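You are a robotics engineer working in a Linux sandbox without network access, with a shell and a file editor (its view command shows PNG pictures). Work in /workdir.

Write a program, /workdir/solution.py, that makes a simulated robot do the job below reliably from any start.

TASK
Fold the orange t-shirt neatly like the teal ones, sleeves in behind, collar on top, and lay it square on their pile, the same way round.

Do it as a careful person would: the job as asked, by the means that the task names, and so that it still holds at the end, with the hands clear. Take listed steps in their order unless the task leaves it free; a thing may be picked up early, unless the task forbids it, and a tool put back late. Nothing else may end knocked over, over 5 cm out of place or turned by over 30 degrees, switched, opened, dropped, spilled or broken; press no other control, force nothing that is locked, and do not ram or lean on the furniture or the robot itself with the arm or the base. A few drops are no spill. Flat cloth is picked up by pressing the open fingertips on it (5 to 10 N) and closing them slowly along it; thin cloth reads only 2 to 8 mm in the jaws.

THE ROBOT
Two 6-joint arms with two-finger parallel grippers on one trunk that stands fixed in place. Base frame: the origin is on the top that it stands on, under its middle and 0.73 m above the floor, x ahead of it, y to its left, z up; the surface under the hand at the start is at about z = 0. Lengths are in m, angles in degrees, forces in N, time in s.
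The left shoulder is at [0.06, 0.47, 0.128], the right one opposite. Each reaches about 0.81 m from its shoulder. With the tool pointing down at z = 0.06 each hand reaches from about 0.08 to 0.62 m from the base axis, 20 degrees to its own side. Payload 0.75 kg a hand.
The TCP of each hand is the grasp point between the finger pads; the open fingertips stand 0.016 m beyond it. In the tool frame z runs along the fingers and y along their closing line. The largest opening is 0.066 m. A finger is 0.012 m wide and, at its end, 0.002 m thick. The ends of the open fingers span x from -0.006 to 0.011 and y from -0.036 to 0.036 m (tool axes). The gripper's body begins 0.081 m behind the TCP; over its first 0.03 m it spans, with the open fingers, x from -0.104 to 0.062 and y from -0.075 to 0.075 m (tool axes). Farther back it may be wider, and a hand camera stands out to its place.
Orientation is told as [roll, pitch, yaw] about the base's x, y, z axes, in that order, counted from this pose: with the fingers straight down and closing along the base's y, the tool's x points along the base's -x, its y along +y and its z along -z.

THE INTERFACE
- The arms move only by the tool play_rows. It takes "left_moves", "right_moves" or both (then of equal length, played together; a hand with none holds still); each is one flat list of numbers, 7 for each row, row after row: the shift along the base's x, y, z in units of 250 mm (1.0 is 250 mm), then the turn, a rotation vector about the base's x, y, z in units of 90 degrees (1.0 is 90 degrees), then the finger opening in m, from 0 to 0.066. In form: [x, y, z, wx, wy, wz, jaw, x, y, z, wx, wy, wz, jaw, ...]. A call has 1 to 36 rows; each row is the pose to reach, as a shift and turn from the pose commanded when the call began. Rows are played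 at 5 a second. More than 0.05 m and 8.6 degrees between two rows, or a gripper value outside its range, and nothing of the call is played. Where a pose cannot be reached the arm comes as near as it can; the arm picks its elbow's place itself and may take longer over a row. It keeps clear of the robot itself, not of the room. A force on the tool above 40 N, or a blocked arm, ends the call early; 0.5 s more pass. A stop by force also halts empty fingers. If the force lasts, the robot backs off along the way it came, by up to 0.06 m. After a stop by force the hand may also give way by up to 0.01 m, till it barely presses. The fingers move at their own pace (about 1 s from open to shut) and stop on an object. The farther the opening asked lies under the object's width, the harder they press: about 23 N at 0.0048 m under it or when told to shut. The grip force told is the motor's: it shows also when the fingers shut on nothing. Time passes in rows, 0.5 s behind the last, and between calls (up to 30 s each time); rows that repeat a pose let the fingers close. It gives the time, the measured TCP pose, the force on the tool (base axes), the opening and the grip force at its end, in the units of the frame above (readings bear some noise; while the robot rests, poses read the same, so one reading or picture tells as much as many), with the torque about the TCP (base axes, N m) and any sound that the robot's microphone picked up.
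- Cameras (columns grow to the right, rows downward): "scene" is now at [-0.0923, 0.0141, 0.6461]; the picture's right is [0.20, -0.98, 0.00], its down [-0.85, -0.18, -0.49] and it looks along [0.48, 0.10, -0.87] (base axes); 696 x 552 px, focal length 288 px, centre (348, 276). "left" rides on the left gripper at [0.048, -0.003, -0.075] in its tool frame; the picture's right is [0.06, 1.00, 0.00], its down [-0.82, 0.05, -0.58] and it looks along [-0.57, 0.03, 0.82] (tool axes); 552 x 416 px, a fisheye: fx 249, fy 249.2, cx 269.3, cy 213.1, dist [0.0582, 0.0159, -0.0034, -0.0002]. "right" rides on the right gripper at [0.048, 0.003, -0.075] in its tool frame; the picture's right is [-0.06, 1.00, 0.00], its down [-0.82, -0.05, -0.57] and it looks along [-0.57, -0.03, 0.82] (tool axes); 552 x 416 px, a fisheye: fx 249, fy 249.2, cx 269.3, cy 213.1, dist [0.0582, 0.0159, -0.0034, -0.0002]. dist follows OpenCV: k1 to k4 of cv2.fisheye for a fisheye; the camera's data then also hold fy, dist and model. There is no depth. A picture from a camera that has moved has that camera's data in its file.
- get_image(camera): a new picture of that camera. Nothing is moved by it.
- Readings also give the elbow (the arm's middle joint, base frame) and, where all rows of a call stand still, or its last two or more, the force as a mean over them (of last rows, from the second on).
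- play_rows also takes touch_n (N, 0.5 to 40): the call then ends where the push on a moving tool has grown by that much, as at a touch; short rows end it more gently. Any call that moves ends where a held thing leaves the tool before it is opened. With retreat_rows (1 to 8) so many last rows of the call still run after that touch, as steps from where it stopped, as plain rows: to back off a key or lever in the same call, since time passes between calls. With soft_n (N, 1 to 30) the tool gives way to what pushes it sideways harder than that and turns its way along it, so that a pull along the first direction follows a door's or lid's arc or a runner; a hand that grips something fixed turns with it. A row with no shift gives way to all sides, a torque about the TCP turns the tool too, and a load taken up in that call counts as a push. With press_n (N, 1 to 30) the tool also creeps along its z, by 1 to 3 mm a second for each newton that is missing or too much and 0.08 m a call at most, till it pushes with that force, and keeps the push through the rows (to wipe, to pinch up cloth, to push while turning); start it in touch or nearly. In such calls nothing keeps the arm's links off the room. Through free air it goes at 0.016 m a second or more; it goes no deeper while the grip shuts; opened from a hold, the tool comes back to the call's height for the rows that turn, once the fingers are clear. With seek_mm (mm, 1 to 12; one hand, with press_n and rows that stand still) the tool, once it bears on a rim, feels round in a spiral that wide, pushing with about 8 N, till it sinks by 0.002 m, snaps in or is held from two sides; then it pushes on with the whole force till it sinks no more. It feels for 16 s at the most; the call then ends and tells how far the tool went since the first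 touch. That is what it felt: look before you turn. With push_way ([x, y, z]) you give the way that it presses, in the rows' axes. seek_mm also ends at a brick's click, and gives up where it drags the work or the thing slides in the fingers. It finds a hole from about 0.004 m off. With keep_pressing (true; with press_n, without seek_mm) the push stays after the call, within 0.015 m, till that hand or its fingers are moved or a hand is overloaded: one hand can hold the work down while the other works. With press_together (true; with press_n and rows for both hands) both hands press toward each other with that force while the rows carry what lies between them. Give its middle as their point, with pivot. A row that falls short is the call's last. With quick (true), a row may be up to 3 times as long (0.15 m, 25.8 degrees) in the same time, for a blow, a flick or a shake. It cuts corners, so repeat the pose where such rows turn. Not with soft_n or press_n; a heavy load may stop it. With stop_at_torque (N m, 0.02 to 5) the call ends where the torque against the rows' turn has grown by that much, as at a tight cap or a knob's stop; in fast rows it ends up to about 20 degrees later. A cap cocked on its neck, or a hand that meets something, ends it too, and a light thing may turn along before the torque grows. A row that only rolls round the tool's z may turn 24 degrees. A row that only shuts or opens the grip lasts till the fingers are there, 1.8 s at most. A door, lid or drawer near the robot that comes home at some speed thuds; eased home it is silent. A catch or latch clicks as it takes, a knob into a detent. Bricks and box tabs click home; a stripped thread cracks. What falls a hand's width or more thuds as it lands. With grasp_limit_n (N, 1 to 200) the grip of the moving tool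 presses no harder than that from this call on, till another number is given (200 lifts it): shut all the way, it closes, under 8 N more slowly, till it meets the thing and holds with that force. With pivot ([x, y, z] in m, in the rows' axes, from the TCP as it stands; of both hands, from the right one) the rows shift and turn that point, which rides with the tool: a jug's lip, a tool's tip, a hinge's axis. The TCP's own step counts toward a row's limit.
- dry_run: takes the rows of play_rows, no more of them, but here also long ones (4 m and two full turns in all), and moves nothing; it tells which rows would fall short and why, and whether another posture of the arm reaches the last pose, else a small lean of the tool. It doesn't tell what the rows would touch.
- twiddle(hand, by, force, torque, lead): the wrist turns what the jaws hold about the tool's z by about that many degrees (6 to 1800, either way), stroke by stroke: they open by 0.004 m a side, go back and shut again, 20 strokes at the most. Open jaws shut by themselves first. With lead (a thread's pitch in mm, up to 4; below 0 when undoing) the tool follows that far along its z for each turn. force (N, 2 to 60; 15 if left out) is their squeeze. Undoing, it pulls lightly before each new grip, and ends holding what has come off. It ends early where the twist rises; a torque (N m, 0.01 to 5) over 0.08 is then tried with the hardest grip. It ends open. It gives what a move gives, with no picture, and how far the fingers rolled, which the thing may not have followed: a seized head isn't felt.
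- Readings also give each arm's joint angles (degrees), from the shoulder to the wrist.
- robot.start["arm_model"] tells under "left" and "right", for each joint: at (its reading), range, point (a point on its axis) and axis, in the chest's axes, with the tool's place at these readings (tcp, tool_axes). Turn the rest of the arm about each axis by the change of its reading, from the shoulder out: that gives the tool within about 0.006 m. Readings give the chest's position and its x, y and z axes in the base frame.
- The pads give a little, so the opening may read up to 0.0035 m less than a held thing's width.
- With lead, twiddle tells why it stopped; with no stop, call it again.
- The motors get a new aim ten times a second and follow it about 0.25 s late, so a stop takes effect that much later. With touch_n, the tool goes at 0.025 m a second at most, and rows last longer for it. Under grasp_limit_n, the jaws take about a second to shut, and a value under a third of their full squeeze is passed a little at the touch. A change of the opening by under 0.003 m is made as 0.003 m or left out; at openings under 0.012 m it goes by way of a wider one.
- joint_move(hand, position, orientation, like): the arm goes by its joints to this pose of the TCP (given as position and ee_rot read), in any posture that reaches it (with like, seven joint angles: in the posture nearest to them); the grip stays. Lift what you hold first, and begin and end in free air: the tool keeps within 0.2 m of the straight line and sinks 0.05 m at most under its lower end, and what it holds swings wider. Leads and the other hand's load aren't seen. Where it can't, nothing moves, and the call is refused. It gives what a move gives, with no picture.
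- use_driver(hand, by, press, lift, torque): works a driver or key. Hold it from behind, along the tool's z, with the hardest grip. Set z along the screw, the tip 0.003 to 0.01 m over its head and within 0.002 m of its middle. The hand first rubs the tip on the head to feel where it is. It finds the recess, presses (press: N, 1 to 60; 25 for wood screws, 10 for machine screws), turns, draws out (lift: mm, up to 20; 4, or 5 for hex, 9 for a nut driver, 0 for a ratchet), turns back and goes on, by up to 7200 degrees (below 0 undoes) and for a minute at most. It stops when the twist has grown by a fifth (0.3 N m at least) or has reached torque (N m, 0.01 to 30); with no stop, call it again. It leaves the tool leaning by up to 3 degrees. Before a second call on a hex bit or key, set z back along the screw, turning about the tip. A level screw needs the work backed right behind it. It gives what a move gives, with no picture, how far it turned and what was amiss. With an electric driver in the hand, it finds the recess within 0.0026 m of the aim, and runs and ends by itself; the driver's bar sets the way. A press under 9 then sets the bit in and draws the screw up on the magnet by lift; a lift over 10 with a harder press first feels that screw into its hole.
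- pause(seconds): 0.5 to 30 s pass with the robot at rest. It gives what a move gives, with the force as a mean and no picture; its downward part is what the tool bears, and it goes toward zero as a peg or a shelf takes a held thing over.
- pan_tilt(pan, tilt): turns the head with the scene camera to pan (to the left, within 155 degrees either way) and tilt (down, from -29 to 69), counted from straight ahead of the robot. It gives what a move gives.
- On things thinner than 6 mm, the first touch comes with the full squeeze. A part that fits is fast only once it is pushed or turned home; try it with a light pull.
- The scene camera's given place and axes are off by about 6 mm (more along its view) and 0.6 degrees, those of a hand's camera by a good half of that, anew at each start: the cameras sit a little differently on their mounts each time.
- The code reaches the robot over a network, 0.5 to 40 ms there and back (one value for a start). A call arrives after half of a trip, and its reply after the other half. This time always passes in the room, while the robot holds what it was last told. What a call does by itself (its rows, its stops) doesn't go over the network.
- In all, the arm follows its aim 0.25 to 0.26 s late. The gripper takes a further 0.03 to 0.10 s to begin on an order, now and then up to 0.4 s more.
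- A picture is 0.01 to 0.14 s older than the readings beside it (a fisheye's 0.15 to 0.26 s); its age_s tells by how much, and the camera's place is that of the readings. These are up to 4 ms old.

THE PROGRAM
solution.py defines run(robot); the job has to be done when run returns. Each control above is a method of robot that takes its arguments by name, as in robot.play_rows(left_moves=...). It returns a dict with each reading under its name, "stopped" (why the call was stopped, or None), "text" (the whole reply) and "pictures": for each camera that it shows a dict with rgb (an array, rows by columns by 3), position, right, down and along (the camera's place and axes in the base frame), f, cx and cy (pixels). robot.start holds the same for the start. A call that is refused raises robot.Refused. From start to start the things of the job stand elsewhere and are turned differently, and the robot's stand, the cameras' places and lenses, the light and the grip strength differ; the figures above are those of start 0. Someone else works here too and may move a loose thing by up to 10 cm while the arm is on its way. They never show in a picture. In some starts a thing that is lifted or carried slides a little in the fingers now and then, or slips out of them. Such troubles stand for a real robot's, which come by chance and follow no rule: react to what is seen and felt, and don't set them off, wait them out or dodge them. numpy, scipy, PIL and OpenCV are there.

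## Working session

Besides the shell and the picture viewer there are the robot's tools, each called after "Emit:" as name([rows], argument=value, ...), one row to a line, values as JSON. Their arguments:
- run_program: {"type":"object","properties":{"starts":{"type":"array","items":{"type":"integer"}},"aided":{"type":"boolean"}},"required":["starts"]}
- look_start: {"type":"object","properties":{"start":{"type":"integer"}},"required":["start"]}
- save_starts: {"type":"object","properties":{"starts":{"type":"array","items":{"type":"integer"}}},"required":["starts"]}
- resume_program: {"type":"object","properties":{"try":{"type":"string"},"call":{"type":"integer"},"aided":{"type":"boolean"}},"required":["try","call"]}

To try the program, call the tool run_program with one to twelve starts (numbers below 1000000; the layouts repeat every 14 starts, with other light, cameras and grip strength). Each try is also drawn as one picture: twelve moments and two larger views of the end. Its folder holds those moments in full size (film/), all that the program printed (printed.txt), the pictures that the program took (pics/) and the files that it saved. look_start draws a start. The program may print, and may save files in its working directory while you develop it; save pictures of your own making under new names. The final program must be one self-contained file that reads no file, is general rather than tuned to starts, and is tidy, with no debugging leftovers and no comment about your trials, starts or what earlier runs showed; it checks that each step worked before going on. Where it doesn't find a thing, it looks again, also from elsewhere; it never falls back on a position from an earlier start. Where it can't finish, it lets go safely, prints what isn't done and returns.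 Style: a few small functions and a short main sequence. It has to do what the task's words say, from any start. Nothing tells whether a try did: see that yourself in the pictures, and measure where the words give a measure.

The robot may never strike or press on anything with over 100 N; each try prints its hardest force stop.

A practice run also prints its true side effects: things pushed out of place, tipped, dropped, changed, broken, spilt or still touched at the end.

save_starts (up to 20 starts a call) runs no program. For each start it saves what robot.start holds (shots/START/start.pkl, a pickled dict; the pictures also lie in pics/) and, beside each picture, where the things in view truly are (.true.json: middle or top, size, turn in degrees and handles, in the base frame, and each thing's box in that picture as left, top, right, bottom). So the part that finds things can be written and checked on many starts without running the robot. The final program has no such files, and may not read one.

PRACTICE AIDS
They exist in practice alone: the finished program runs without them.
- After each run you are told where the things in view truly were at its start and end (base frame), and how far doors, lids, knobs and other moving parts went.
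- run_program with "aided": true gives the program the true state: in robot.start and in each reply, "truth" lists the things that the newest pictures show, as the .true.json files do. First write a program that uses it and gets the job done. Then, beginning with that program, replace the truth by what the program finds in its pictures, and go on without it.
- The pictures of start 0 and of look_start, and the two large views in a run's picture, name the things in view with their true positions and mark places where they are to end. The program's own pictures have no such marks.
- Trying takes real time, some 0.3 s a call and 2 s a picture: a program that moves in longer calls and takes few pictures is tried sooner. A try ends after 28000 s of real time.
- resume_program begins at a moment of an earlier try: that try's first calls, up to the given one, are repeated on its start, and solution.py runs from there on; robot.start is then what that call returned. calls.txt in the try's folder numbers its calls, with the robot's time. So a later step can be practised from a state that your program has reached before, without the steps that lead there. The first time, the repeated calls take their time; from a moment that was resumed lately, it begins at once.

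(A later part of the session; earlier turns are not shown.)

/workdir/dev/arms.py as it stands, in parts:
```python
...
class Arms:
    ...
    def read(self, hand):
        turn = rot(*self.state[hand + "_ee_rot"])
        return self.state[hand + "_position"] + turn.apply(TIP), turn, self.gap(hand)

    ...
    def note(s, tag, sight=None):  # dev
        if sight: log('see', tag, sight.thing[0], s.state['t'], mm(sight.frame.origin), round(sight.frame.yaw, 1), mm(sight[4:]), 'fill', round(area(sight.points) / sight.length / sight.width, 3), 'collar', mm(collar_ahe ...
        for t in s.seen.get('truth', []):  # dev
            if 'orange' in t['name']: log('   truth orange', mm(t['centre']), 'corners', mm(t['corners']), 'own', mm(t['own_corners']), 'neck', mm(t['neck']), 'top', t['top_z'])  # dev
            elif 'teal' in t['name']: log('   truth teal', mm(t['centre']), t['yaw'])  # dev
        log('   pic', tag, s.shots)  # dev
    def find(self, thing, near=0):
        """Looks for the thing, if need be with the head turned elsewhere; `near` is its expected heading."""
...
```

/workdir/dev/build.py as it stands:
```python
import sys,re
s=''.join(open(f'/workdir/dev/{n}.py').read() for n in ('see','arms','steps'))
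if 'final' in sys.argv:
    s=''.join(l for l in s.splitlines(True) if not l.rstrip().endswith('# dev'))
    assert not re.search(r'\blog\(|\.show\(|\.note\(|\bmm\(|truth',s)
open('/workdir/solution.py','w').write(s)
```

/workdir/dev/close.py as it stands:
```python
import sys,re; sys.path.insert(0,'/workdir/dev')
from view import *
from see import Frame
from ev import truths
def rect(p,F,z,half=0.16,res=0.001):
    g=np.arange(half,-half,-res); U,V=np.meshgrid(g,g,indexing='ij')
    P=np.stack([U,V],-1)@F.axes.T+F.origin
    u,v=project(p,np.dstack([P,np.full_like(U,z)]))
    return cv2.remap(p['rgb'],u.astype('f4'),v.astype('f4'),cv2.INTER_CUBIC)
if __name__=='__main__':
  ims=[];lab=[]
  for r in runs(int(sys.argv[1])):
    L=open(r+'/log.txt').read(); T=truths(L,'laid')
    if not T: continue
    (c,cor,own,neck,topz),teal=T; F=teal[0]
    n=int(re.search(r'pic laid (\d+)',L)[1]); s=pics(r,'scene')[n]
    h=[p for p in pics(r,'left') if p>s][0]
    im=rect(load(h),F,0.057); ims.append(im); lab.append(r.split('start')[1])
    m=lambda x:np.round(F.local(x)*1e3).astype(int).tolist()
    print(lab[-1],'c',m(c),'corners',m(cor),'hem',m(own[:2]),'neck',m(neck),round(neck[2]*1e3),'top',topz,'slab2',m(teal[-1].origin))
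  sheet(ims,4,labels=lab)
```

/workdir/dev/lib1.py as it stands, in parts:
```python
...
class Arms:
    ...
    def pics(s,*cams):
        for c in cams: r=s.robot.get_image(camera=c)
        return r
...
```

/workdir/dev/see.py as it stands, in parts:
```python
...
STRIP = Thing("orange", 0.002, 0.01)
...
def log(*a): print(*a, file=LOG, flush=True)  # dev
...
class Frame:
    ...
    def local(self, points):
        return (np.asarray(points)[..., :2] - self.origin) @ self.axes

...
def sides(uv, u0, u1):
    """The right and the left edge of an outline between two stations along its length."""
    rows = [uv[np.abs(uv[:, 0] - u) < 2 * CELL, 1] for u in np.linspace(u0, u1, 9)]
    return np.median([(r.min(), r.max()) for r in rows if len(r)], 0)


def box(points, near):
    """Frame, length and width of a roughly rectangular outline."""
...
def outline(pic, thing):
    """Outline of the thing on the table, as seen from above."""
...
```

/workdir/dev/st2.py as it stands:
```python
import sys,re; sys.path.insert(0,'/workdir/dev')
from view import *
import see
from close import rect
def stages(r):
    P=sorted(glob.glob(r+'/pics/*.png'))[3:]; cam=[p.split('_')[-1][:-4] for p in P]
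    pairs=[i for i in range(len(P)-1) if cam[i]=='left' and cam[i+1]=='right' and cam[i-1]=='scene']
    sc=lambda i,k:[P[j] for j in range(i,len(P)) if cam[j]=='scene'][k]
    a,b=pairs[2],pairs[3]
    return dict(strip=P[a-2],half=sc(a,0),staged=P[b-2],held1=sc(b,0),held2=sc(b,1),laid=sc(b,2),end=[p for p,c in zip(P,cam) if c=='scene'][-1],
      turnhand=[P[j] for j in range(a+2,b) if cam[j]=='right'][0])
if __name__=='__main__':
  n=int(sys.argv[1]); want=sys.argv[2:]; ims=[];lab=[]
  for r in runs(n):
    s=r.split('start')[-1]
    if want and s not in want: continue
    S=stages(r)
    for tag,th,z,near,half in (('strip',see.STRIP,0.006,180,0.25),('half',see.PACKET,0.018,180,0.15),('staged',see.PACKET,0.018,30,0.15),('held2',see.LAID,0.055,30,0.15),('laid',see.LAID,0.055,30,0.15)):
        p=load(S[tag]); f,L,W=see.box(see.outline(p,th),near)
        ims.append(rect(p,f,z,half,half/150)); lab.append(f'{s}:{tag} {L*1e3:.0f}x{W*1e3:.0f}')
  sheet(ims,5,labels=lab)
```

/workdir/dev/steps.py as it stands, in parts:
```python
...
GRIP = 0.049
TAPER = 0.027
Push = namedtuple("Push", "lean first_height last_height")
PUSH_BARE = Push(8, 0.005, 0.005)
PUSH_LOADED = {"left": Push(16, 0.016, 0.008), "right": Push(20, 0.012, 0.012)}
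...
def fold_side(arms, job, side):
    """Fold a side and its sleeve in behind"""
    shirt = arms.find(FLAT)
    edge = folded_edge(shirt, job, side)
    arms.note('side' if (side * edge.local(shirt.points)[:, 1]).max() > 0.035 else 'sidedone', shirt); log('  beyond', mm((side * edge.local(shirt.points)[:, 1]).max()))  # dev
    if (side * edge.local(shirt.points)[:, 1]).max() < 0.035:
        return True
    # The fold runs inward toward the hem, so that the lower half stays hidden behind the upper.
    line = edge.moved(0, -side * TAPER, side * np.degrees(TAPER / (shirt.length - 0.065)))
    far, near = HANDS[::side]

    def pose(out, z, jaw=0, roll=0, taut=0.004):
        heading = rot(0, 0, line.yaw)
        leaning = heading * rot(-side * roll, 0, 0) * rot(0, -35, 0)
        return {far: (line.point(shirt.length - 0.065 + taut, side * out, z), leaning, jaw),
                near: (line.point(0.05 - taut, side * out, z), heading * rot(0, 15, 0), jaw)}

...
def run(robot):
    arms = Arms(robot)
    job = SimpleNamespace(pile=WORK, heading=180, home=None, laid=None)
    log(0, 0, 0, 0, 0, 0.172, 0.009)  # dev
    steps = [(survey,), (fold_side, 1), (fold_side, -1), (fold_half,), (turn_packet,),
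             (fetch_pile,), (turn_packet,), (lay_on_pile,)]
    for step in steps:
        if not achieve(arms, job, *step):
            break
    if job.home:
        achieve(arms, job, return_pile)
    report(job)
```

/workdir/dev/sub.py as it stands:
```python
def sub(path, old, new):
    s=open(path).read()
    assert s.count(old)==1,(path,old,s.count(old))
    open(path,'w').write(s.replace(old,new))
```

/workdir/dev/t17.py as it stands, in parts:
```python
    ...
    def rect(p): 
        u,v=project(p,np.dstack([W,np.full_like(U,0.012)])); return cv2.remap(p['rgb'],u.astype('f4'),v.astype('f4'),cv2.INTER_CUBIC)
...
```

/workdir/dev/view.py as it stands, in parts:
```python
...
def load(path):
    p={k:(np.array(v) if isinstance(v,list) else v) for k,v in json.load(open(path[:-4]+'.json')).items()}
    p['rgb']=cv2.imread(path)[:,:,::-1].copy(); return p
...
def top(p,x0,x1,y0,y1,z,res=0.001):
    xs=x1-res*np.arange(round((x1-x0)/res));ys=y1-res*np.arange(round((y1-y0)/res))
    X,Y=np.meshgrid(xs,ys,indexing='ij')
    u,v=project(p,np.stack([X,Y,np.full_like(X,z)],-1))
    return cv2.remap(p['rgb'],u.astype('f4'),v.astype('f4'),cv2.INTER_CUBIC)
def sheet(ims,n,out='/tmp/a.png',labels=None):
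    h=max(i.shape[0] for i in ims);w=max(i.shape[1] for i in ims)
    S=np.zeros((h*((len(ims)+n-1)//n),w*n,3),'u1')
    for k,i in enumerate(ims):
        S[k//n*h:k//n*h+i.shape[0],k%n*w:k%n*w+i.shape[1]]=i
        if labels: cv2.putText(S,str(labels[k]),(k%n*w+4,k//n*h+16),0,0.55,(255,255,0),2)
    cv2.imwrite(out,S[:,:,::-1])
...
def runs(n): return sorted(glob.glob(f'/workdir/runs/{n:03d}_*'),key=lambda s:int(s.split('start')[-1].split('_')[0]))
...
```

```bash
cd /workdir && cp dev/steps.py dev/steps_039.py && cp dev/see.py dev/see_039.py && cp dev/arms.py dev/arms_039.py && python3 dev/build.py final && cp solution.py dev/final_039.py && cd dev && python3 - <<'E'
from sub import sub
sub('steps.py',"TAPER = 0.027\n","TAPER = 0.027\nYOKE = 0.047\n")
sub('steps.py',"TAPER / (shirt.length - 0.065)","TAPER / (shirt.length - YOKE)")
sub('steps.py',"shirt.length - 0.065 + taut","shirt.length - YOKE + taut")
sub('steps.py',"    for step in steps:\n","    steps = steps[:3]  # dev\n    for step in steps:\n")
sub('steps.py',"    if job.home:\n        achieve","    arms.note('strip', arms.find(STRIP))  # dev\n    if job.home:\n        achieve")
E
cd .. && python3 dev/build.py && cat > dev/st4.py <<'E'
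import sys,re; sys.path.insert(0,'/workdir/dev')
from st2 import *
ims=[];lab=[];R=[]
for n in sys.argv[1:]:
  for r in runs(int(n)):
    s=r.split('start')[-1]; L=open(r+'/log.txt').read()
    p=load(pics(r,'scene')[int(re.findall(r'pic strip (\d+)',L)[0])]); pts=see.outline(p,see.STRIP); f,Ln,W=see.box(pts,0); uv=f.local(pts)
    st=[-Ln/2+0.015,-0.15,-0.075,0,0.075,0.13,0.17]
    e=np.array([see.sides(uv,u-0.008,u+0.008) for u in st])
    # collar tips
    tips=[]
    for sg in (1,-1):
        m=uv[(np.abs(uv[:,1]-sg*0.055)<0.028)]; w=np.exp((m[:,0]-m[:,0].max())/0.002); tips.append(np.average(m[:,1],weights=w))
    c=np.mean(tips); top=uv[uv[:,0]>Ln/2-0.07]
    l,rr=top[:,1].max()-c,c-top[:,1].min()
    print(s,'w',np.round((e[:,1]-e[:,0])*1e3).astype(int),'shoulders %.0f %.0f'%(l*1e3,rr*1e3),'ct',re.findall(r'collar tip (-?\d+)',L),'tries',len(re.findall(r'shut t',L)),'TROUBLE' in L)
    R.append([l,rr,*(e[:,1]-e[:,0])])
    ims.append(rect(p,f,0.006,0.25,0.001)[:,130:370]);lab.append(s)
print((np.mean(R,0)*1e3).round(),(np.std(R,0)*1e3).round(1))
sheet(ims,6,labels=lab)
E
python3 dev/st4.py 38 | tail -13; python3 dev/st4.py 39
```

```text
Traceback (most recent call last):
  File "/workdir/dev/build.py", line 5, in <module>
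    assert not re.search(r'\blog\(|\.show\(|\.note\(|\bmm\(|truth',s)
           ^^^^^^^^^^^^^^^^^^^^^^^^^^^^^^^^^^^^^^^^^^^^^^^^^^^^^^^^^^
AssertionError
python3.13: can't open file '//dev/build.py': [Errno 2] No such file or directory
python3.13: can't open file '//dev/st4.py': [Errno 2] No such file or directory
python3.13: can't open file '//dev/st4.py': [Errno 2] No such file or directory
```

Emit:
run_program(starts=[145,146,147,148,149,150,151,152,153,154,155,156], aided=true)

```text
start 145: the program ran to its end; ended at 155 s after 101 calls; force stops 0; side effects: none; picture: runs/040_start145/film.png
truly, at the start (base frame, m): orange t-shirt middle [0.291, 0.0, 0.002], its own corners (two of the hem, then the upper outer ends) [[0.054, 0.159, 0.002], [0.065, -0.174, 0.002], [0.415, -0.248, 0.003], [0.397, 0.256, 0.003]], the middle of its top edge [0.494, 0.007, 0.002], 100% lying open; folded teal t-shirt middle [0.33, 0.392, 0.031], turned 101.0 degrees; folded teal t-shirt middle [0.331, 0.382, 0.01], turned 99.0 degrees
truly, at the end (base frame, m): orange t-shirt middle [0.346, 0.385, 0.053], its own corners (two of the hem, then the upper outer ends) [[0.253, 0.337, 0.051], [0.247, 0.407, 0.049], [0.322, 0.327, 0.055], [0.287, 0.453, 0.052]], the middle of its top edge [0.235, 0.37, 0.043], 27% lying open; folded teal t-shirt middle [0.344, 0.387, 0.031], turned 97.0 degrees; folded teal t-shirt middle [0.341, 0.381, 0.01], turned 99.0 degrees
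The shirt lies folded on the pile

start 146: the program ran to its end; ended at 153 s after 99 calls; force stops 0; side effects: none; picture: runs/040_start146/film.png
truly, at the start (base frame, m): orange t-shirt middle [0.291, 0.0, 0.002], its own corners (two of the hem, then the upper outer ends) [[0.054, 0.159, 0.002], [0.065, -0.174, 0.002], [0.415, -0.248, 0.003], [0.397, 0.256, 0.003]], the middle of its top edge [0.494, 0.007, 0.002], 100% lying open; folded teal t-shirt middle [0.298, 0.426, 0.031], turned 104.0 degrees; folded teal t-shirt middle [0.299, 0.417, 0.01], turned 101.0 degrees
truly, at the end (base frame, m): orange t-shirt middle [0.336, 0.439, 0.053], its own corners (two of the hem, then the upper outer ends) [[0.247, 0.422, 0.051], [0.237, 0.457, 0.051], [0.298, 0.412, 0.054], [0.299, 0.458, 0.061]], the middle of its top edge [0.232, 0.41, 0.046], 26% lying open; folded teal t-shirt middle [0.323, 0.435, 0.031], turned 99.0 degrees; folded teal t-shirt middle [0.321, 0.429, 0.01], turned 101.0 degrees
The shirt lies folded on the pile

start 147: the program ran to its end; ended at 154 s after 102 calls; force stops 0; side effects: none; picture: runs/040_start147/film.png
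truly, at the start (base frame, m): orange t-shirt middle [0.291, 0.0, 0.002], its own corners (two of the hem, then the upper outer ends) [[0.054, 0.159, 0.002], [0.065, -0.174, 0.002], [0.415, -0.248, 0.003], [0.397, 0.256, 0.003]], the middle of its top edge [0.494, 0.007, 0.002], 100% lying open; folded teal t-shirt middle [0.286, 0.418, 0.031], turned 90.0 degrees; folded teal t-shirt middle [0.287, 0.416, 0.01], turned 88.0 degrees
truly, at the end (base frame, m): orange t-shirt middle [0.313, 0.413, 0.053], its own corners (two of the hem, then the upper outer ends) [[0.21, 0.399, 0.052], [0.224, 0.441, 0.051], [0.26, 0.375, 0.055], [0.282, 0.424, 0.058]], the middle of its top edge [0.207, 0.42, 0.05], 27% lying open; folded teal t-shirt middle [0.309, 0.415, 0.031], turned 87.0 degrees; folded teal t-shirt middle [0.307, 0.418, 0.01], turned 87.0 degrees
The shirt lies folded on the pile

start 148: the program ran to its end; ended at 152 s after 99 calls; force stops 0; side effects: none; picture: runs/040_start148/film.png
truly, at the start (base frame, m): orange t-shirt middle [0.291, 0.0, 0.002], its own corners (two of the hem, then the upper outer ends) [[0.054, 0.159, 0.002], [0.065, -0.174, 0.002], [0.415, -0.248, 0.003], [0.397, 0.256, 0.003]], the middle of its top edge [0.494, 0.007, 0.002], 100% lying open; folded teal t-shirt middle [0.354, 0.435, 0.031], turned 86.0 degrees; folded teal t-shirt middle [0.355, 0.435, 0.01], turned 84.0 degrees
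truly, at the end (base frame, m): orange t-shirt middle [0.371, 0.42, 0.053], its own corners (two of the hem, then the upper outer ends) [[0.284, 0.436, 0.055], [0.271, 0.43, 0.052], [0.321, 0.378, 0.051], [0.338, 0.484, 0.055]], the middle of its top edge [0.266, 0.426, 0.054], 26% lying open; folded teal t-shirt middle [0.359, 0.425, 0.031], turned 82.0 degrees; folded teal t-shirt middle [0.36, 0.432, 0.01], turned 82.0 degrees
The shirt lies folded on the pile

start 149: the program ran to its end; ended at 158 s after 107 calls; force stops 0; side effects: none; picture: runs/040_start149/film.png
truly, at the start (base frame, m): orange t-shirt middle [0.291, 0.0, 0.002], its own corners (two of the hem, then the upper outer ends) [[0.054, 0.159, 0.002], [0.065, -0.174, 0.002], [0.415, -0.248, 0.003], [0.397, 0.256, 0.003]], the middle of its top edge [0.494, 0.007, 0.002], 100% lying open; folded teal t-shirt middle [0.312, 0.388, 0.031], turned 84.0 degrees; folded teal t-shirt middle [0.314, 0.391, 0.01], turned 81.0 degrees
truly, at the end (base frame, m): orange t-shirt middle [0.341, 0.384, 0.052], its own corners (two of the hem, then the upper outer ends) [[0.238, 0.358, 0.051], [0.243, 0.451, 0.05], [0.319, 0.361, 0.056], [0.289, 0.429, 0.047]], the middle of its top edge [0.235, 0.403, 0.049], 29% lying open; folded teal t-shirt middle [0.337, 0.384, 0.031], turned 81.0 degrees; folded teal t-shirt middle [0.335, 0.389, 0.01], turned 81.0 degrees
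The shirt lies folded on the pile

start 150: the program ran to its end; ended at 165 s after 105 calls; force stops 0; side effects: none; picture: runs/040_start150/film.png
truly, at the start (base frame, m): orange t-shirt middle [0.291, 0.0, 0.002], its own corners (two of the hem, then the upper outer ends) [[0.054, 0.159, 0.002], [0.065, -0.174, 0.002], [0.415, -0.248, 0.003], [0.397, 0.256, 0.003]], the middle of its top edge [0.494, 0.007, 0.002], 100% lying open; folded teal t-shirt middle [0.342, 0.417, 0.031], turned 98.0 degrees; folded teal t-shirt middle [0.342, 0.409, 0.01], turned 95.0 degrees
truly, at the end (base frame, m): orange t-shirt middle [0.352, 0.42, 0.053], its own corners (two of the hem, then the upper outer ends) [[0.276, 0.427, 0.05], [0.236, 0.475, 0.057], [0.319, 0.393, 0.05], [0.291, 0.457, 0.051]], the middle of its top edge [0.247, 0.391, 0.047], 28% lying open; folded teal t-shirt middle [0.34, 0.418, 0.031], turned 97.0 degrees; folded teal t-shirt middle [0.336, 0.407, 0.01], turned 98.0 degrees
The shirt lies folded on the pile

start 151: the program ran to its end; ended at 153 s after 107 calls; force stops 0; side effects: none; picture: runs/040_start151/film.png
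truly, at the start (base frame, m): orange t-shirt middle [0.291, 0.0, 0.002], its own corners (two of the hem, then the upper outer ends) [[0.054, 0.159, 0.002], [0.065, -0.174, 0.002], [0.415, -0.248, 0.003], [0.397, 0.256, 0.003]], the middle of its top edge [0.494, 0.007, 0.002], 100% lying open; folded teal t-shirt middle [0.365, 0.432, 0.031], turned 73.0 degrees; folded teal t-shirt middle [0.366, 0.427, 0.01], turned 70.0 degrees
truly, at the end (base frame, m): orange t-shirt middle [0.391, 0.417, 0.053], its own corners (two of the hem, then the upper outer ends) [[0.287, 0.437, 0.051], [0.321, 0.477, 0.049], [0.33, 0.405, 0.055], [0.369, 0.479, 0.054]], the middle of its top edge [0.296, 0.462, 0.049], 27% lying open; folded teal t-shirt middle [0.387, 0.42, 0.031], turned 65.0 degrees; folded teal t-shirt middle [0.389, 0.417, 0.01], turned 65.0 degrees
The shirt lies folded on the pile

start 152: the program ran to its end; ended at 167 s after 112 calls; force stops 0; side effects: none; picture: runs/040_start152/film.png
truly, at the start (base frame, m): orange t-shirt middle [0.291, 0.0, 0.002], its own corners (two of the hem, then the upper outer ends) [[0.054, 0.159, 0.002], [0.065, -0.174, 0.002], [0.415, -0.248, 0.003], [0.397, 0.256, 0.003]], the middle of its top edge [0.494, 0.007, 0.002], 100% lying open; folded teal t-shirt middle [0.311, 0.4, 0.031], turned 72.0 degrees; folded teal t-shirt middle [0.313, 0.395, 0.01], turned 70.0 degrees
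truly, at the end (base frame, m): orange t-shirt middle [0.332, 0.38, 0.054], its own corners (two of the hem, then the upper outer ends) [[0.223, 0.403, 0.052], [0.24, 0.428, 0.052], [0.307, 0.372, 0.054], [0.326, 0.447, 0.05]], the middle of its top edge [0.237, 0.423, 0.054], 25% lying open; folded teal t-shirt middle [0.32, 0.384, 0.031], turned 68.0 degrees; folded teal t-shirt middle [0.321, 0.382, 0.01], turned 68.0 degrees
The shirt lies folded on the pile

start 153: the program ran to its end; ended at 154 s after 100 calls; force stops 0; side effects: none; picture: runs/040_start153/film.png
truly, at the start (base frame, m): orange t-shirt middle [0.291, 0.0, 0.002], its own corners (two of the hem, then the upper outer ends) [[0.054, 0.159, 0.002], [0.065, -0.174, 0.002], [0.415, -0.248, 0.003], [0.397, 0.256, 0.003]], the middle of its top edge [0.494, 0.007, 0.002], 100% lying open; folded teal t-shirt middle [0.356, 0.444, 0.031], turned 73.0 degrees; folded teal t-shirt middle [0.358, 0.44, 0.01], turned 70.0 degrees
truly, at the end (base frame, m): orange t-shirt middle [0.383, 0.43, 0.053], its own corners (two of the hem, then the upper outer ends) [[0.284, 0.465, 0.054], [0.302, 0.501, 0.052], [0.331, 0.413, 0.055], [0.358, 0.489, 0.053]], the middle of its top edge [0.291, 0.474, 0.052], 28% lying open; folded teal t-shirt middle [0.375, 0.436, 0.031], turned 65.0 degrees; folded teal t-shirt middle [0.377, 0.432, 0.01], turned 66.0 degrees
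The shirt lies folded on the pile

start 154: the program ran to its end; ended at 141 s after 97 calls; force stops 0; side effects: none; picture: runs/040_start154/film.png
truly, at the start (base frame, m): orange t-shirt middle [0.291, 0.0, 0.002], its own corners (two of the hem, then the upper outer ends) [[0.054, 0.159, 0.002], [0.065, -0.174, 0.002], [0.415, -0.248, 0.003], [0.397, 0.256, 0.003]], the middle of its top edge [0.494, 0.007, 0.002], 100% lying open; folded teal t-shirt middle [0.311, 0.426, 0.031], turned 71.0 degrees; folded teal t-shirt middle [0.313, 0.42, 0.01], turned 69.0 degrees
truly, at the end (base frame, m): orange t-shirt middle [0.342, 0.417, 0.053], its own corners (two of the hem, then the upper outer ends) [[0.245, 0.43, 0.051], [0.26, 0.466, 0.051], [0.29, 0.42, 0.054], [0.319, 0.485, 0.052]], the middle of its top edge [0.242, 0.457, 0.047], 28% lying open; folded teal t-shirt middle [0.336, 0.423, 0.031], turned 68.0 degrees; folded teal t-shirt middle [0.333, 0.421, 0.01], turned 68.0 degrees
The shirt lies folded on the pile

start 155: the program ran to its end; ended at 156 s after 106 calls; force stops 0; side effects: none; picture: runs/040_start155/film.png
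truly, at the start (base frame, m): orange t-shirt middle [0.291, 0.0, 0.002], its own corners (two of the hem, then the upper outer ends) [[0.054, 0.159, 0.002], [0.065, -0.174, 0.002], [0.415, -0.248, 0.003], [0.397, 0.256, 0.003]], the middle of its top edge [0.494, 0.007, 0.002], 100% lying open; folded teal t-shirt middle [0.305, 0.4, 0.031], turned 111.0 degrees; folded teal t-shirt middle [0.307, 0.396, 0.01], turned 108.0 degrees
truly, at the end (base frame, m): orange t-shirt middle [0.349, 0.403, 0.054], its own corners (two of the hem, then the upper outer ends) [[0.265, 0.366, 0.051], [0.26, 0.414, 0.052], [0.309, 0.342, 0.057], [0.288, 0.447, 0.059]], the middle of its top edge [0.237, 0.39, 0.043], 27% lying open; folded teal t-shirt middle [0.332, 0.404, 0.031], turned 99.0 degrees; folded teal t-shirt middle [0.33, 0.399, 0.01], turned 101.0 degrees
The shirt lies folded on the pile

start 156: the program ran to its end; ended at 148 s after 99 calls; force stops 0; side effects: none; picture: runs/040_start156/film.png
truly, at the start (base frame, m): orange t-shirt middle [0.291, 0.0, 0.002], its own corners (two of the hem, then the upper outer ends) [[0.054, 0.159, 0.002], [0.065, -0.174, 0.002], [0.415, -0.248, 0.003], [0.397, 0.256, 0.003]], the middle of its top edge [0.494, 0.007, 0.002], 100% lying open; folded teal t-shirt middle [0.283, 0.381, 0.031], turned 84.0 degrees; folded teal t-shirt middle [0.285, 0.383, 0.01], turned 81.0 degrees
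truly, at the end (base frame, m): orange t-shirt middle [0.312, 0.384, 0.053], its own corners (two of the hem, then the upper outer ends) [[0.214, 0.402, 0.051], [0.233, 0.416, 0.051], [0.265, 0.369, 0.054], [0.278, 0.451, 0.055]], the middle of its top edge [0.204, 0.388, 0.053], 27% lying open; folded teal t-shirt middle [0.299, 0.384, 0.031], turned 80.0 degrees; folded teal t-shirt middle [0.297, 0.388, 0.01], turned 82.0 degrees
The shirt lies folded on the pile
```

```bash
cd /workdir; ls -la /dev/st4.py 2>&1; ls dev/*_039.py; diff dev/steps.py dev/steps_039.py && echo "steps unchanged"; cat dev/see.py dev/arms.py dev/steps.py | grep -vE '# dev\s*$' | grep -nE '\blog\(|\.show\(|\.note\(|\bmm\(|truth'
```

```text
ls: cannot access '/dev/st4.py': No such file or directory
dev/arms_039.py
dev/see_039.py
dev/steps_039.py
steps unchanged
259:    rise = np.gradient(gaussian_filter1d(np.log(cloth + 10).mean(0), 2))
```

```bash
set -e; cd /workdir/dev; python3 - <<'E'
from sub import sub
sub('build.py',r"r'\blog\(|",r"r'(?<![.\w])log\(|")
E
cd /workdir; python3 dev/build.py final; cp solution.py dev/final_039.py
cd /workdir/dev; python3 - <<'E'
from sub import sub
sub('steps.py',"TAPER = 0.027\n","TAPER = 0.027\nYOKE = 0.047\n")
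sub('steps.py',"TAPER / (shirt.length - 0.065)","TAPER / (shirt.length - YOKE)")
sub('steps.py',"shirt.length - 0.065 + taut","shirt.length - YOKE + taut")
sub('steps.py',"    for step in steps:\n","    steps = steps[:3]  # dev\n    for step in steps:\n")
sub('steps.py',"    if job.home:\n        achieve","    arms.note('strip', arms.find(STRIP))  # dev\n    if job.home:\n        achieve")
E
cd /workdir; python3 dev/build.py; grep -n "YOKE\|steps\[:3\]" solution.py
cat > /workdir/dev/st4.py <<'E'
import sys,re; sys.path.insert(0,'/workdir/dev')
from st2 import *
ims=[];lab=[];R=[]
for n in sys.argv[1:]:
  for r in runs(int(n)):
    s=r.split('start')[-1]; L=open(r+'/log.txt').read()
    p=load(pics(r,'scene')[int(re.findall(r'pic strip (\d+)',L)[0])]); pts=see.outline(p,see.STRIP); f,Ln,W=see.box(pts,0); uv=f.local(pts)
    st=[-Ln/2+0.015,-0.15,-0.075,0,0.075,0.13,0.17]
    e=np.array([see.sides(uv,u-0.008,u+0.008) for u in st])
    tips=[]
    for sg in (1,-1):
        m=uv[(np.abs(uv[:,1]-sg*0.055)<0.028)]; w=np.exp((m[:,0]-m[:,0].max())/0.002); tips.append(np.average(m[:,1],weights=w))
    c=np.mean(tips); top=uv[uv[:,0]>Ln/2-0.07]
    l,rr=top[:,1].max()-c,c-top[:,1].min()
    print(s,'w',np.round((e[:,1]-e[:,0])*1e3).astype(int),'shoulders %.0f %.0f'%(l*1e3,rr*1e3),'ct',re.findall(r'collar tip (-?\d+)',L),'shuts',len(re.findall(r'shut t',L.split('see strip')[0])),'TROUBLE' in L)
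    R.append([l,rr,*(e[:,1]-e[:,0])])
    ims.append(rect(p,f,0.006,0.25,0.001)[:,130:370]);lab.append(s)
print((np.mean(R,0)*1e3).round(),(np.std(R,0)*1e3).round(1))
sheet(ims,6,labels=lab)
E
python3 dev/st4.py 39; python3 dev/st4.py 40; python3 dev/close.py 40
```

```text
456:YOKE = 0.047
492:    line = edge.moved(0, -side * TAPER, side * np.degrees(TAPER / (shirt.length - YOKE)))
498:        return {far: (line.point(shirt.length - YOKE + taut, side * out, z), leaning, jaw),
747:    steps = steps[:3]  # dev
145 w [164 160 156 155 154 154 152] shoulders 79 74 ct ['9', '-8'] shuts 4 False
146 w [176 171 164 162 162 174 184] shoulders 77 108 ct ['7', '-20'] shuts 4 False
147 w [163 161 162 166 165 166 167] shoulders 88 81 ct ['10', '-16'] shuts 4 False
148 w [164 160 159 158 157 164 161] shoulders 79 85 ct ['5', '-11'] shuts 4 False
149 w [168 164 167 166 168 174 178] shoulders 81 102 ct ['5', '0'] shuts 4 False
150 w [169 166 169 171 175 180 185] shoulders 89 99 ct ['13', '-12'] shuts 4 False
151 w [175 173 171 167 169 170 172] shoulders 76 98 ct ['8', '-5'] shuts 4 False
152 w [165 161 158 157 156 159 162] shoulders 89 75 ct ['7', '7'] shuts 4 False
153 w [164 162 164 170 175 178 179] shoulders 92 88 ct ['0', '0'] shuts 4 False
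154 w [188 186 182 178 178 180 180] shoulders 86 96 ct ['12', '-8'] shuts 4 False
155 w [160 156 156 156 154 156 160] shoulders 74 86 ct ['-23', '-14'] shuts 4 False
156 w [156 158 161 164 167 176 192] shoulders 77 116 ct ['6', '-19'] shuts 4 False
[ 82.  92. 168. 165. 164. 164. 165. 169. 173.] [ 5.9 12.4  8.1  7.9  7.1  6.7  8.   8.9 11.7]
145 w [174 177 171 166 163 165 163] shoulders 80 87 ct ['8', '-22'] shuts 4 False
146 w [170 164 166 168 168 170 170] shoulders 81 91 ct ['7', '-18'] shuts 4 False
147 w [174 172 172 174 178 179 183] shoulders 88 98 ct ['10', '-15'] shuts 4 False
148 w [141 149 160 167 169 172 175] shoulders 88 91 ct ['3', '-9'] shuts 4 False
149 w [191 187 177 173 173 177 177] shoulders 85 95 ct ['6', '-23'] shuts 4 False
150 w [159 164 169 173 169 169 172] shoulders 88 88 ct ['12', '-28'] shuts 4 False
151 w [179 171 172 172 174 179 181] shoulders 98 86 ct ['10', '-6'] shuts 4 False
152 w [160 156 150 150 153 156 157] shoulders 78 82 ct ['6', '-1'] shuts 4 False
153 w [170 166 170 174 182 186 186] shoulders 101 89 ct ['1', '-1'] shuts 4 False
154 w [178 176 174 176 174 178 180] shoulders 81 100 ct ['12', '-9'] shuts 4 False
155 w [158 148 152 154 164 168 172] shoulders 89 88 ct ['-23', '-14'] shuts 4 False
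156 w [152 156 160 164 170 180 184] shoulders 86 99 ct ['5', '-17'] shuts 4 False
[ 87.  91. 167. 166. 166. 168. 170. 173. 175.] [ 6.5  5.4 12.9 11.1  8.3  7.9  7.4  7.8  8.5]
145 c [3, -3] corners [[105, 72], [-96, 82], [-107, -93], [96, -87]] hem [[-94, -40], [-93, 30]] neck [-109, -5] 45 top 0.074 slab2 [4, 9]
146 c [13, -3] corners [[108, 77], [-74, 95], [-93, -96], [112, -87]] hem [[-77, -7], [-81, 29]] neck [-94, -17] 47 top 0.073 slab2 [5, 8]
147 c [4, -3] corners [[110, 84], [-80, 103], [-94, -101], [95, -92]] hem [[-97, -22], [-85, 20]] neck [-101, -1] 50 top 0.072 slab2 [3, 10]
148 c [12, -5] corners [[106, 77], [-86, 86], [-81, -102], [112, -86]] hem [[-76, -1], [-88, -9]] neck [-92, -15] 55 top 0.074 slab2 [5, 9]
149 c [4, 0] corners [[94, 95], [-106, 94], [-87, -109], [95, -88]] hem [[-93, -43], [-103, 49]] neck [-104, 0] 49 top 0.076 slab2 [3, 10]
150 c [12, -3] corners [[109, 83], [-96, 95], [-85, -111], [111, -84]] hem [[-63, 12], [-98, 65]] neck [-95, -21] 47 top 0.076 slab2 [3, 8]
151 c [5, -1] corners [[100, 78], [-85, 94], [-93, -99], [99, -88]] hem [[-96, -29], [-83, 22]] neck [-100, -3] 50 top 0.075 slab2 [4, 11]
152 c [12, -3] corners [[112, 74], [-87, 87], [-94, -88], [107, -79]] hem [[-97, -22], [-91, 6]] neck [-92, 1] 55 top 0.073 slab2 [2, 8]
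153 c [10, -3] corners [[104, 86], [-95, 85], [-94, -92], [106, -89]] hem [[-94, -15], [-95, 27]] neck [-92, -3] 55 top 0.072 slab2 [5, 9]
154 c [7, -4] corners [[100, 80], [-82, 102], [-92, -104], [104, -89]] hem [[-87, -28], [-87, 11]] neck [-101, -5] 48 top 0.073 slab2 [2, 9]
155 c [17, -5] corners [[114, 79], [-89, 87], [-84, -101], [116, -75]] hem [[-71, -31], [-69, 18]] neck [-95, -3] 43 top 0.075 slab2 [4, 9]
156 c [13, -2] corners [[114, 81], [-81, 96], [-88, -98], [109, -82]] hem [[-85, -1], [-70, 16]] neck [-93, -17] 54 top 0.076 slab2 [3, 9]
```

Emit:
run_program(starts=[145,146,147,148,149,150,151,152,153,154,155,156], aided=true)

```text
start 145: the program ran to its end; ended at 39 s after 29 calls; force stops 0; side effects: none; picture: runs/041_start145/film.png
truly, at the start (base frame, m): orange t-shirt middle [0.291, 0.0, 0.002], its own corners (two of the hem, then the upper outer ends) [[0.054, 0.159, 0.002], [0.065, -0.174, 0.002], [0.415, -0.248, 0.003], [0.397, 0.256, 0.003]], the middle of its top edge [0.494, 0.007, 0.002], 100% lying open; folded teal t-shirt middle [0.33, 0.392, 0.031], turned 101.0 degrees; folded teal t-shirt middle [0.331, 0.382, 0.01], turned 99.0 degrees
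truly, at the end (base frame, m): orange t-shirt middle [0.29, -0.001, 0.008], its own corners (two of the hem, then the upper outer ends) [[0.068, -0.004, 0.002], [0.065, -0.026, 0.002], [0.411, 0.035, 0.005], [0.403, -0.044, 0.001]], the middle of its top edge [0.481, 0.016, 0.002], 47% lying open; folded teal t-shirt middle [0.33, 0.392, 0.031], turned 101.0 degrees; folded teal t-shirt middle [0.331, 0.382, 0.01], turned 99.0 degrees
Not done: the shirt is not on the pile

start 146: the program ran to its end; ended at 44 s after 29 calls; force stops 0; side effects: none; picture: runs/041_start146/film.png
truly, at the start (base frame, m): orange t-shirt middle [0.291, 0.0, 0.002], its own corners (two of the hem, then the upper outer ends) [[0.054, 0.159, 0.002], [0.065, -0.174, 0.002], [0.415, -0.248, 0.003], [0.397, 0.256, 0.003]], the middle of its top edge [0.494, 0.007, 0.002], 100% lying open; folded teal t-shirt middle [0.298, 0.426, 0.031], turned 104.0 degrees; folded teal t-shirt middle [0.299, 0.417, 0.01], turned 101.0 degrees
truly, at the end (base frame, m): orange t-shirt middle [0.292, 0.001, 0.008], its own corners (two of the hem, then the upper outer ends) [[0.07, 0.0, 0.002], [0.062, -0.016, 0.002], [0.418, 0.024, 0.005], [0.417, -0.061, 0.001]], the middle of its top edge [0.483, 0.01, 0.002], 47% lying open; folded teal t-shirt middle [0.298, 0.426, 0.031], turned 104.0 degrees; folded teal t-shirt middle [0.299, 0.417, 0.01], turned 101.0 degrees
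Not done: the shirt is not on the pile

start 147: the program ran to its end; ended at 37 s after 27 calls; force stops 0; side effects: none; picture: runs/041_start147/film.png
truly, at the start (base frame, m): orange t-shirt middle [0.291, 0.0, 0.002], its own corners (two of the hem, then the upper outer ends) [[0.054, 0.159, 0.002], [0.065, -0.174, 0.002], [0.415, -0.248, 0.003], [0.397, 0.256, 0.003]], the middle of its top edge [0.494, 0.007, 0.002], 100% lying open; folded teal t-shirt middle [0.286, 0.418, 0.031], turned 90.0 degrees; folded teal t-shirt middle [0.287, 0.416, 0.01], turned 88.0 degrees
truly, at the end (base frame, m): orange t-shirt middle [0.295, -0.01, 0.008], its own corners (two of the hem, then the upper outer ends) [[0.076, -0.012, 0.002], [0.069, -0.044, 0.001], [0.409, 0.043, 0.005], [0.417, -0.073, 0.001]], the middle of its top edge [0.49, -0.005, 0.002], 46% lying open; folded teal t-shirt middle [0.286, 0.418, 0.031], turned 90.0 degrees; folded teal t-shirt middle [0.287, 0.416, 0.01], turned 88.0 degrees
Not done: the shirt is not on the pile

start 148: the program ran to its end; ended at 39 s after 29 calls; force stops 0; side effects: none; picture: runs/041_start148/film.png
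truly, at the start (base frame, m): orange t-shirt middle [0.291, 0.0, 0.002], its own corners (two of the hem, then the upper outer ends) [[0.054, 0.159, 0.002], [0.065, -0.174, 0.002], [0.415, -0.248, 0.003], [0.397, 0.256, 0.003]], the middle of its top edge [0.494, 0.007, 0.002], 100% lying open; folded teal t-shirt middle [0.354, 0.435, 0.031], turned 86.0 degrees; folded teal t-shirt middle [0.355, 0.435, 0.01], turned 84.0 degrees
truly, at the end (base frame, m): orange t-shirt middle [0.294, 0.01, 0.008], its own corners (two of the hem, then the upper outer ends) [[0.066, 0.024, 0.002], [0.074, 0.014, 0.004], [0.418, 0.018, 0.005], [0.415, -0.049, 0.001]], the middle of its top edge [0.484, 0.008, 0.002], 47% lying open; folded teal t-shirt middle [0.354, 0.435, 0.031], turned 86.0 degrees; folded teal t-shirt middle [0.355, 0.435, 0.01], turned 84.0 degrees
Not done: the shirt is not on the pile

start 149: the program ran to its end; ended at 41 s after 29 calls; force stops 0; side effects: none; picture: runs/041_start149/film.png
truly, at the start (base frame, m): orange t-shirt middle [0.291, 0.0, 0.002], its own corners (two of the hem, then the upper outer ends) [[0.054, 0.159, 0.002], [0.065, -0.174, 0.002], [0.415, -0.248, 0.003], [0.397, 0.256, 0.003]], the middle of its top edge [0.494, 0.007, 0.002], 100% lying open; folded teal t-shirt middle [0.312, 0.388, 0.031], turned 84.0 degrees; folded teal t-shirt middle [0.314, 0.391, 0.01], turned 81.0 degrees
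truly, at the end (base frame, m): orange t-shirt middle [0.291, -0.006, 0.008], its own corners (two of the hem, then the upper outer ends) [[0.07, -0.014, 0.002], [0.063, -0.036, 0.001], [0.411, 0.028, 0.005], [0.401, -0.038, 0.001]], the middle of its top edge [0.485, 0.006, 0.002], 49% lying open; folded teal t-shirt middle [0.312, 0.388, 0.031], turned 84.0 degrees; folded teal t-shirt middle [0.314, 0.391, 0.01], turned 81.0 degrees
Not done: the shirt is not on the pile

start 150: the program ran to its end; ended at 46 s after 32 calls; force stops 0; side effects: none; picture: runs/041_start150/film.png
truly, at the start (base frame, m): orange t-shirt middle [0.291, 0.0, 0.002], its own corners (two of the hem, then the upper outer ends) [[0.054, 0.159, 0.002], [0.065, -0.174, 0.002], [0.415, -0.248, 0.003], [0.397, 0.256, 0.003]], the middle of its top edge [0.494, 0.007, 0.002], 100% lying open; folded teal t-shirt middle [0.342, 0.417, 0.031], turned 98.0 degrees; folded teal t-shirt middle [0.342, 0.409, 0.01], turned 95.0 degrees
truly, at the end (base frame, m): orange t-shirt middle [0.286, -0.011, 0.008], its own corners (two of the hem, then the upper outer ends) [[0.067, -0.024, 0.002], [0.057, -0.043, 0.002], [0.399, 0.024, 0.005], [0.409, -0.052, 0.001]], the middle of its top edge [0.479, 0.002, 0.002], 49% lying open; folded teal t-shirt middle [0.342, 0.417, 0.031], turned 98.0 degrees; folded teal t-shirt middle [0.342, 0.409, 0.01], turned 95.0 degrees
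Not done: the shirt is not on the pile

start 151: the program ran to its end; ended at 37 s after 29 calls; force stops 0; side effects: none; picture: runs/041_start151/film.png
truly, at the start (base frame, m): orange t-shirt middle [0.291, 0.0, 0.002], its own corners (two of the hem, then the upper outer ends) [[0.054, 0.159, 0.002], [0.065, -0.174, 0.002], [0.415, -0.248, 0.003], [0.397, 0.256, 0.003]], the middle of its top edge [0.494, 0.007, 0.002], 100% lying open; folded teal t-shirt middle [0.365, 0.432, 0.031], turned 73.0 degrees; folded teal t-shirt middle [0.366, 0.427, 0.01], turned 70.0 degrees
truly, at the end (base frame, m): orange t-shirt middle [0.289, -0.001, 0.007], its own corners (two of the hem, then the upper outer ends) [[0.066, 0.002, 0.002], [0.068, -0.035, 0.002], [0.422, 0.037, 0.005], [0.396, -0.021, 0.001]], the middle of its top edge [0.482, 0.014, 0.002], 50% lying open; folded teal t-shirt middle [0.365, 0.432, 0.031], turned 73.0 degrees; folded teal t-shirt middle [0.366, 0.427, 0.01], turned 70.0 degrees
Not done: the shirt is not on the pile

start 152: the program ran to its end; ended at 40 s after 29 calls; force stops 0; side effects: none; picture: runs/041_start152/film.png
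truly, at the start (base frame, m): orange t-shirt middle [0.291, 0.0, 0.002], its own corners (two of the hem, then the upper outer ends) [[0.054, 0.159, 0.002], [0.065, -0.174, 0.002], [0.415, -0.248, 0.003], [0.397, 0.256, 0.003]], the middle of its top edge [0.494, 0.007, 0.002], 100% lying open; folded teal t-shirt middle [0.311, 0.4, 0.031], turned 72.0 degrees; folded teal t-shirt middle [0.313, 0.395, 0.01], turned 70.0 degrees
truly, at the end (base frame, m): orange t-shirt middle [0.288, 0.001, 0.007], its own corners (two of the hem, then the upper outer ends) [[0.062, 0.0, 0.002], [0.061, -0.013, 0.002], [0.392, 0.027, 0.005], [0.413, -0.065, 0.001]], the middle of its top edge [0.482, 0.012, 0.002], 45% lying open; folded teal t-shirt middle [0.311, 0.4, 0.031], turned 72.0 degrees; folded teal t-shirt middle [0.313, 0.395, 0.01], turned 70.0 degrees
Not done: the shirt is not on the pile

start 153: the program ran to its end; ended at 38 s after 29 calls; force stops 0; side effects: none; picture: runs/041_start153/film.png
truly, at the start (base frame, m): orange t-shirt middle [0.291, 0.0, 0.002], its own corners (two of the hem, then the upper outer ends) [[0.054, 0.159, 0.002], [0.065, -0.174, 0.002], [0.415, -0.248, 0.003], [0.397, 0.256, 0.003]], the middle of its top edge [0.494, 0.007, 0.002], 100% lying open; folded teal t-shirt middle [0.356, 0.444, 0.031], turned 73.0 degrees; folded teal t-shirt middle [0.358, 0.44, 0.01], turned 70.0 degrees
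truly, at the end (base frame, m): orange t-shirt middle [0.292, 0.006, 0.008], its own corners (two of the hem, then the upper outer ends) [[0.066, 0.012, 0.002], [0.069, -0.02, 0.002], [0.413, 0.028, 0.005], [0.401, -0.024, 0.001]], the middle of its top edge [0.485, 0.017, 0.002], 50% lying open; folded teal t-shirt middle [0.356, 0.444, 0.031], turned 73.0 degrees; folded teal t-shirt middle [0.358, 0.44, 0.01], turned 70.0 degrees
Not done: the shirt is not on the pile

start 154: the program ran to its end; ended at 42 s after 28 calls; force stops 0; side effects: none; picture: runs/041_start154/film.png
truly, at the start (base frame, m): orange t-shirt middle [0.291, 0.0, 0.002], its own corners (two of the hem, then the upper outer ends) [[0.054, 0.159, 0.002], [0.065, -0.174, 0.002], [0.415, -0.248, 0.003], [0.397, 0.256, 0.003]], the middle of its top edge [0.494, 0.007, 0.002], 100% lying open; folded teal t-shirt middle [0.311, 0.426, 0.031], turned 71.0 degrees; folded teal t-shirt middle [0.313, 0.42, 0.01], turned 69.0 degrees
truly, at the end (base frame, m): orange t-shirt middle [0.289, -0.009, 0.008], its own corners (two of the hem, then the upper outer ends) [[0.069, -0.008, 0.002], [0.061, -0.049, 0.001], [0.396, 0.029, 0.005], [0.411, -0.047, 0.001]], the middle of its top edge [0.483, 0.005, 0.002], 50% lying open; folded teal t-shirt middle [0.311, 0.426, 0.031], turned 71.0 degrees; folded teal t-shirt middle [0.313, 0.42, 0.01], turned 69.0 degrees
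Not done: the shirt is not on the pile

start 155: the program ran to its end; ended at 39 s after 29 calls; force stops 0; side effects: none; picture: runs/041_start155/film.png
truly, at the start (base frame, m): orange t-shirt middle [0.291, 0.0, 0.002], its own corners (two of the hem, then the upper outer ends) [[0.054, 0.159, 0.002], [0.065, -0.174, 0.002], [0.415, -0.248, 0.003], [0.397, 0.256, 0.003]], the middle of its top edge [0.494, 0.007, 0.002], 100% lying open; folded teal t-shirt middle [0.305, 0.4, 0.031], turned 111.0 degrees; folded teal t-shirt middle [0.307, 0.396, 0.01], turned 108.0 degrees
truly, at the end (base frame, m): orange t-shirt middle [0.292, 0.019, 0.008], its own corners (two of the hem, then the upper outer ends) [[0.074, 0.01, 0.002], [0.069, -0.002, 0.003], [0.416, 0.069, 0.005], [0.402, 0.023, 0.015]], the middle of its top edge [0.484, 0.022, 0.002], 49% lying open; folded teal t-shirt middle [0.305, 0.4, 0.031], turned 111.0 degrees; folded teal t-shirt middle [0.307, 0.396, 0.01], turned 108.0 degrees
Not done: the shirt is not on the pile

start 156: the program ran to its end; ended at 39 s after 29 calls; force stops 0; side effects: none; picture: runs/041_start156/film.png
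truly, at the start (base frame, m): orange t-shirt middle [0.291, 0.0, 0.002], its own corners (two of the hem, then the upper outer ends) [[0.054, 0.159, 0.002], [0.065, -0.174, 0.002], [0.415, -0.248, 0.003], [0.397, 0.256, 0.003]], the middle of its top edge [0.494, 0.007, 0.002], 100% lying open; folded teal t-shirt middle [0.283, 0.381, 0.031], turned 84.0 degrees; folded teal t-shirt middle [0.285, 0.383, 0.01], turned 81.0 degrees
truly, at the end (base frame, m): orange t-shirt middle [0.29, 0.007, 0.008], its own corners (two of the hem, then the upper outer ends) [[0.068, -0.001, 0.002], [0.089, -0.002, 0.004], [0.423, 0.024, 0.005], [0.411, -0.043, 0.001]], the middle of its top edge [0.482, 0.032, 0.002], 49% lying open; folded teal t-shirt middle [0.283, 0.381, 0.031], turned 84.0 degrees; folded teal t-shirt middle [0.285, 0.383, 0.01], turned 81.0 degrees
Not done: the shirt is not on the pile
```

```bash
cd /workdir && python3 dev/st4.py 41
```

```text
145 w [165 163 161 165 165 169 171] shoulders 76 97 ct ['7', '-8'] shuts 4 False
146 w [162 164 166 170 170 174 184] shoulders 88 98 ct ['6', '-19'] shuts 4 False
147 w [173 167 165 164 162 157 153] shoulders 83 76 ct ['8', '-13'] shuts 4 False
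148 w [158 150 158 160 164 170 168] shoulders 90 78 ct ['4', '-8'] shuts 4 False
149 w [168 165 171 173 175 183 181] shoulders 86 97 ct ['4', '-4'] shuts 4 False
150 w [166 165 169 174 178 179 180] shoulders 88 98 ct ['11', '-7'] shuts 5 False
151 w [181 171 173 177 179 185 187] shoulders 90 98 ct ['7', '-8'] shuts 4 False
152 w [164 159 155 158 158 161 162] shoulders 85 80 ct ['6', '-4'] shuts 4 False
153 w [164 166 172 174 180 186 186] shoulders 92 97 ct ['-1', '-6'] shuts 4 False
154 w [173 170 172 178 181 188 190] shoulders 94 98 ct ['9', '-9'] shuts 4 False
155 w [164 160 166 172 177 188 196] shoulders 105 94 ct ['-22', '-14'] shuts 4 False
156 w [158 154 161 168 171 189 201] shoulders 83 119 ct ['5', '-16'] shuts 4 False
[ 88.  94. 166. 163. 166. 169. 172. 177. 180.] [ 6.7 11.2  6.2  5.9  5.7  6.2  7.5 10.7 13.5]
```

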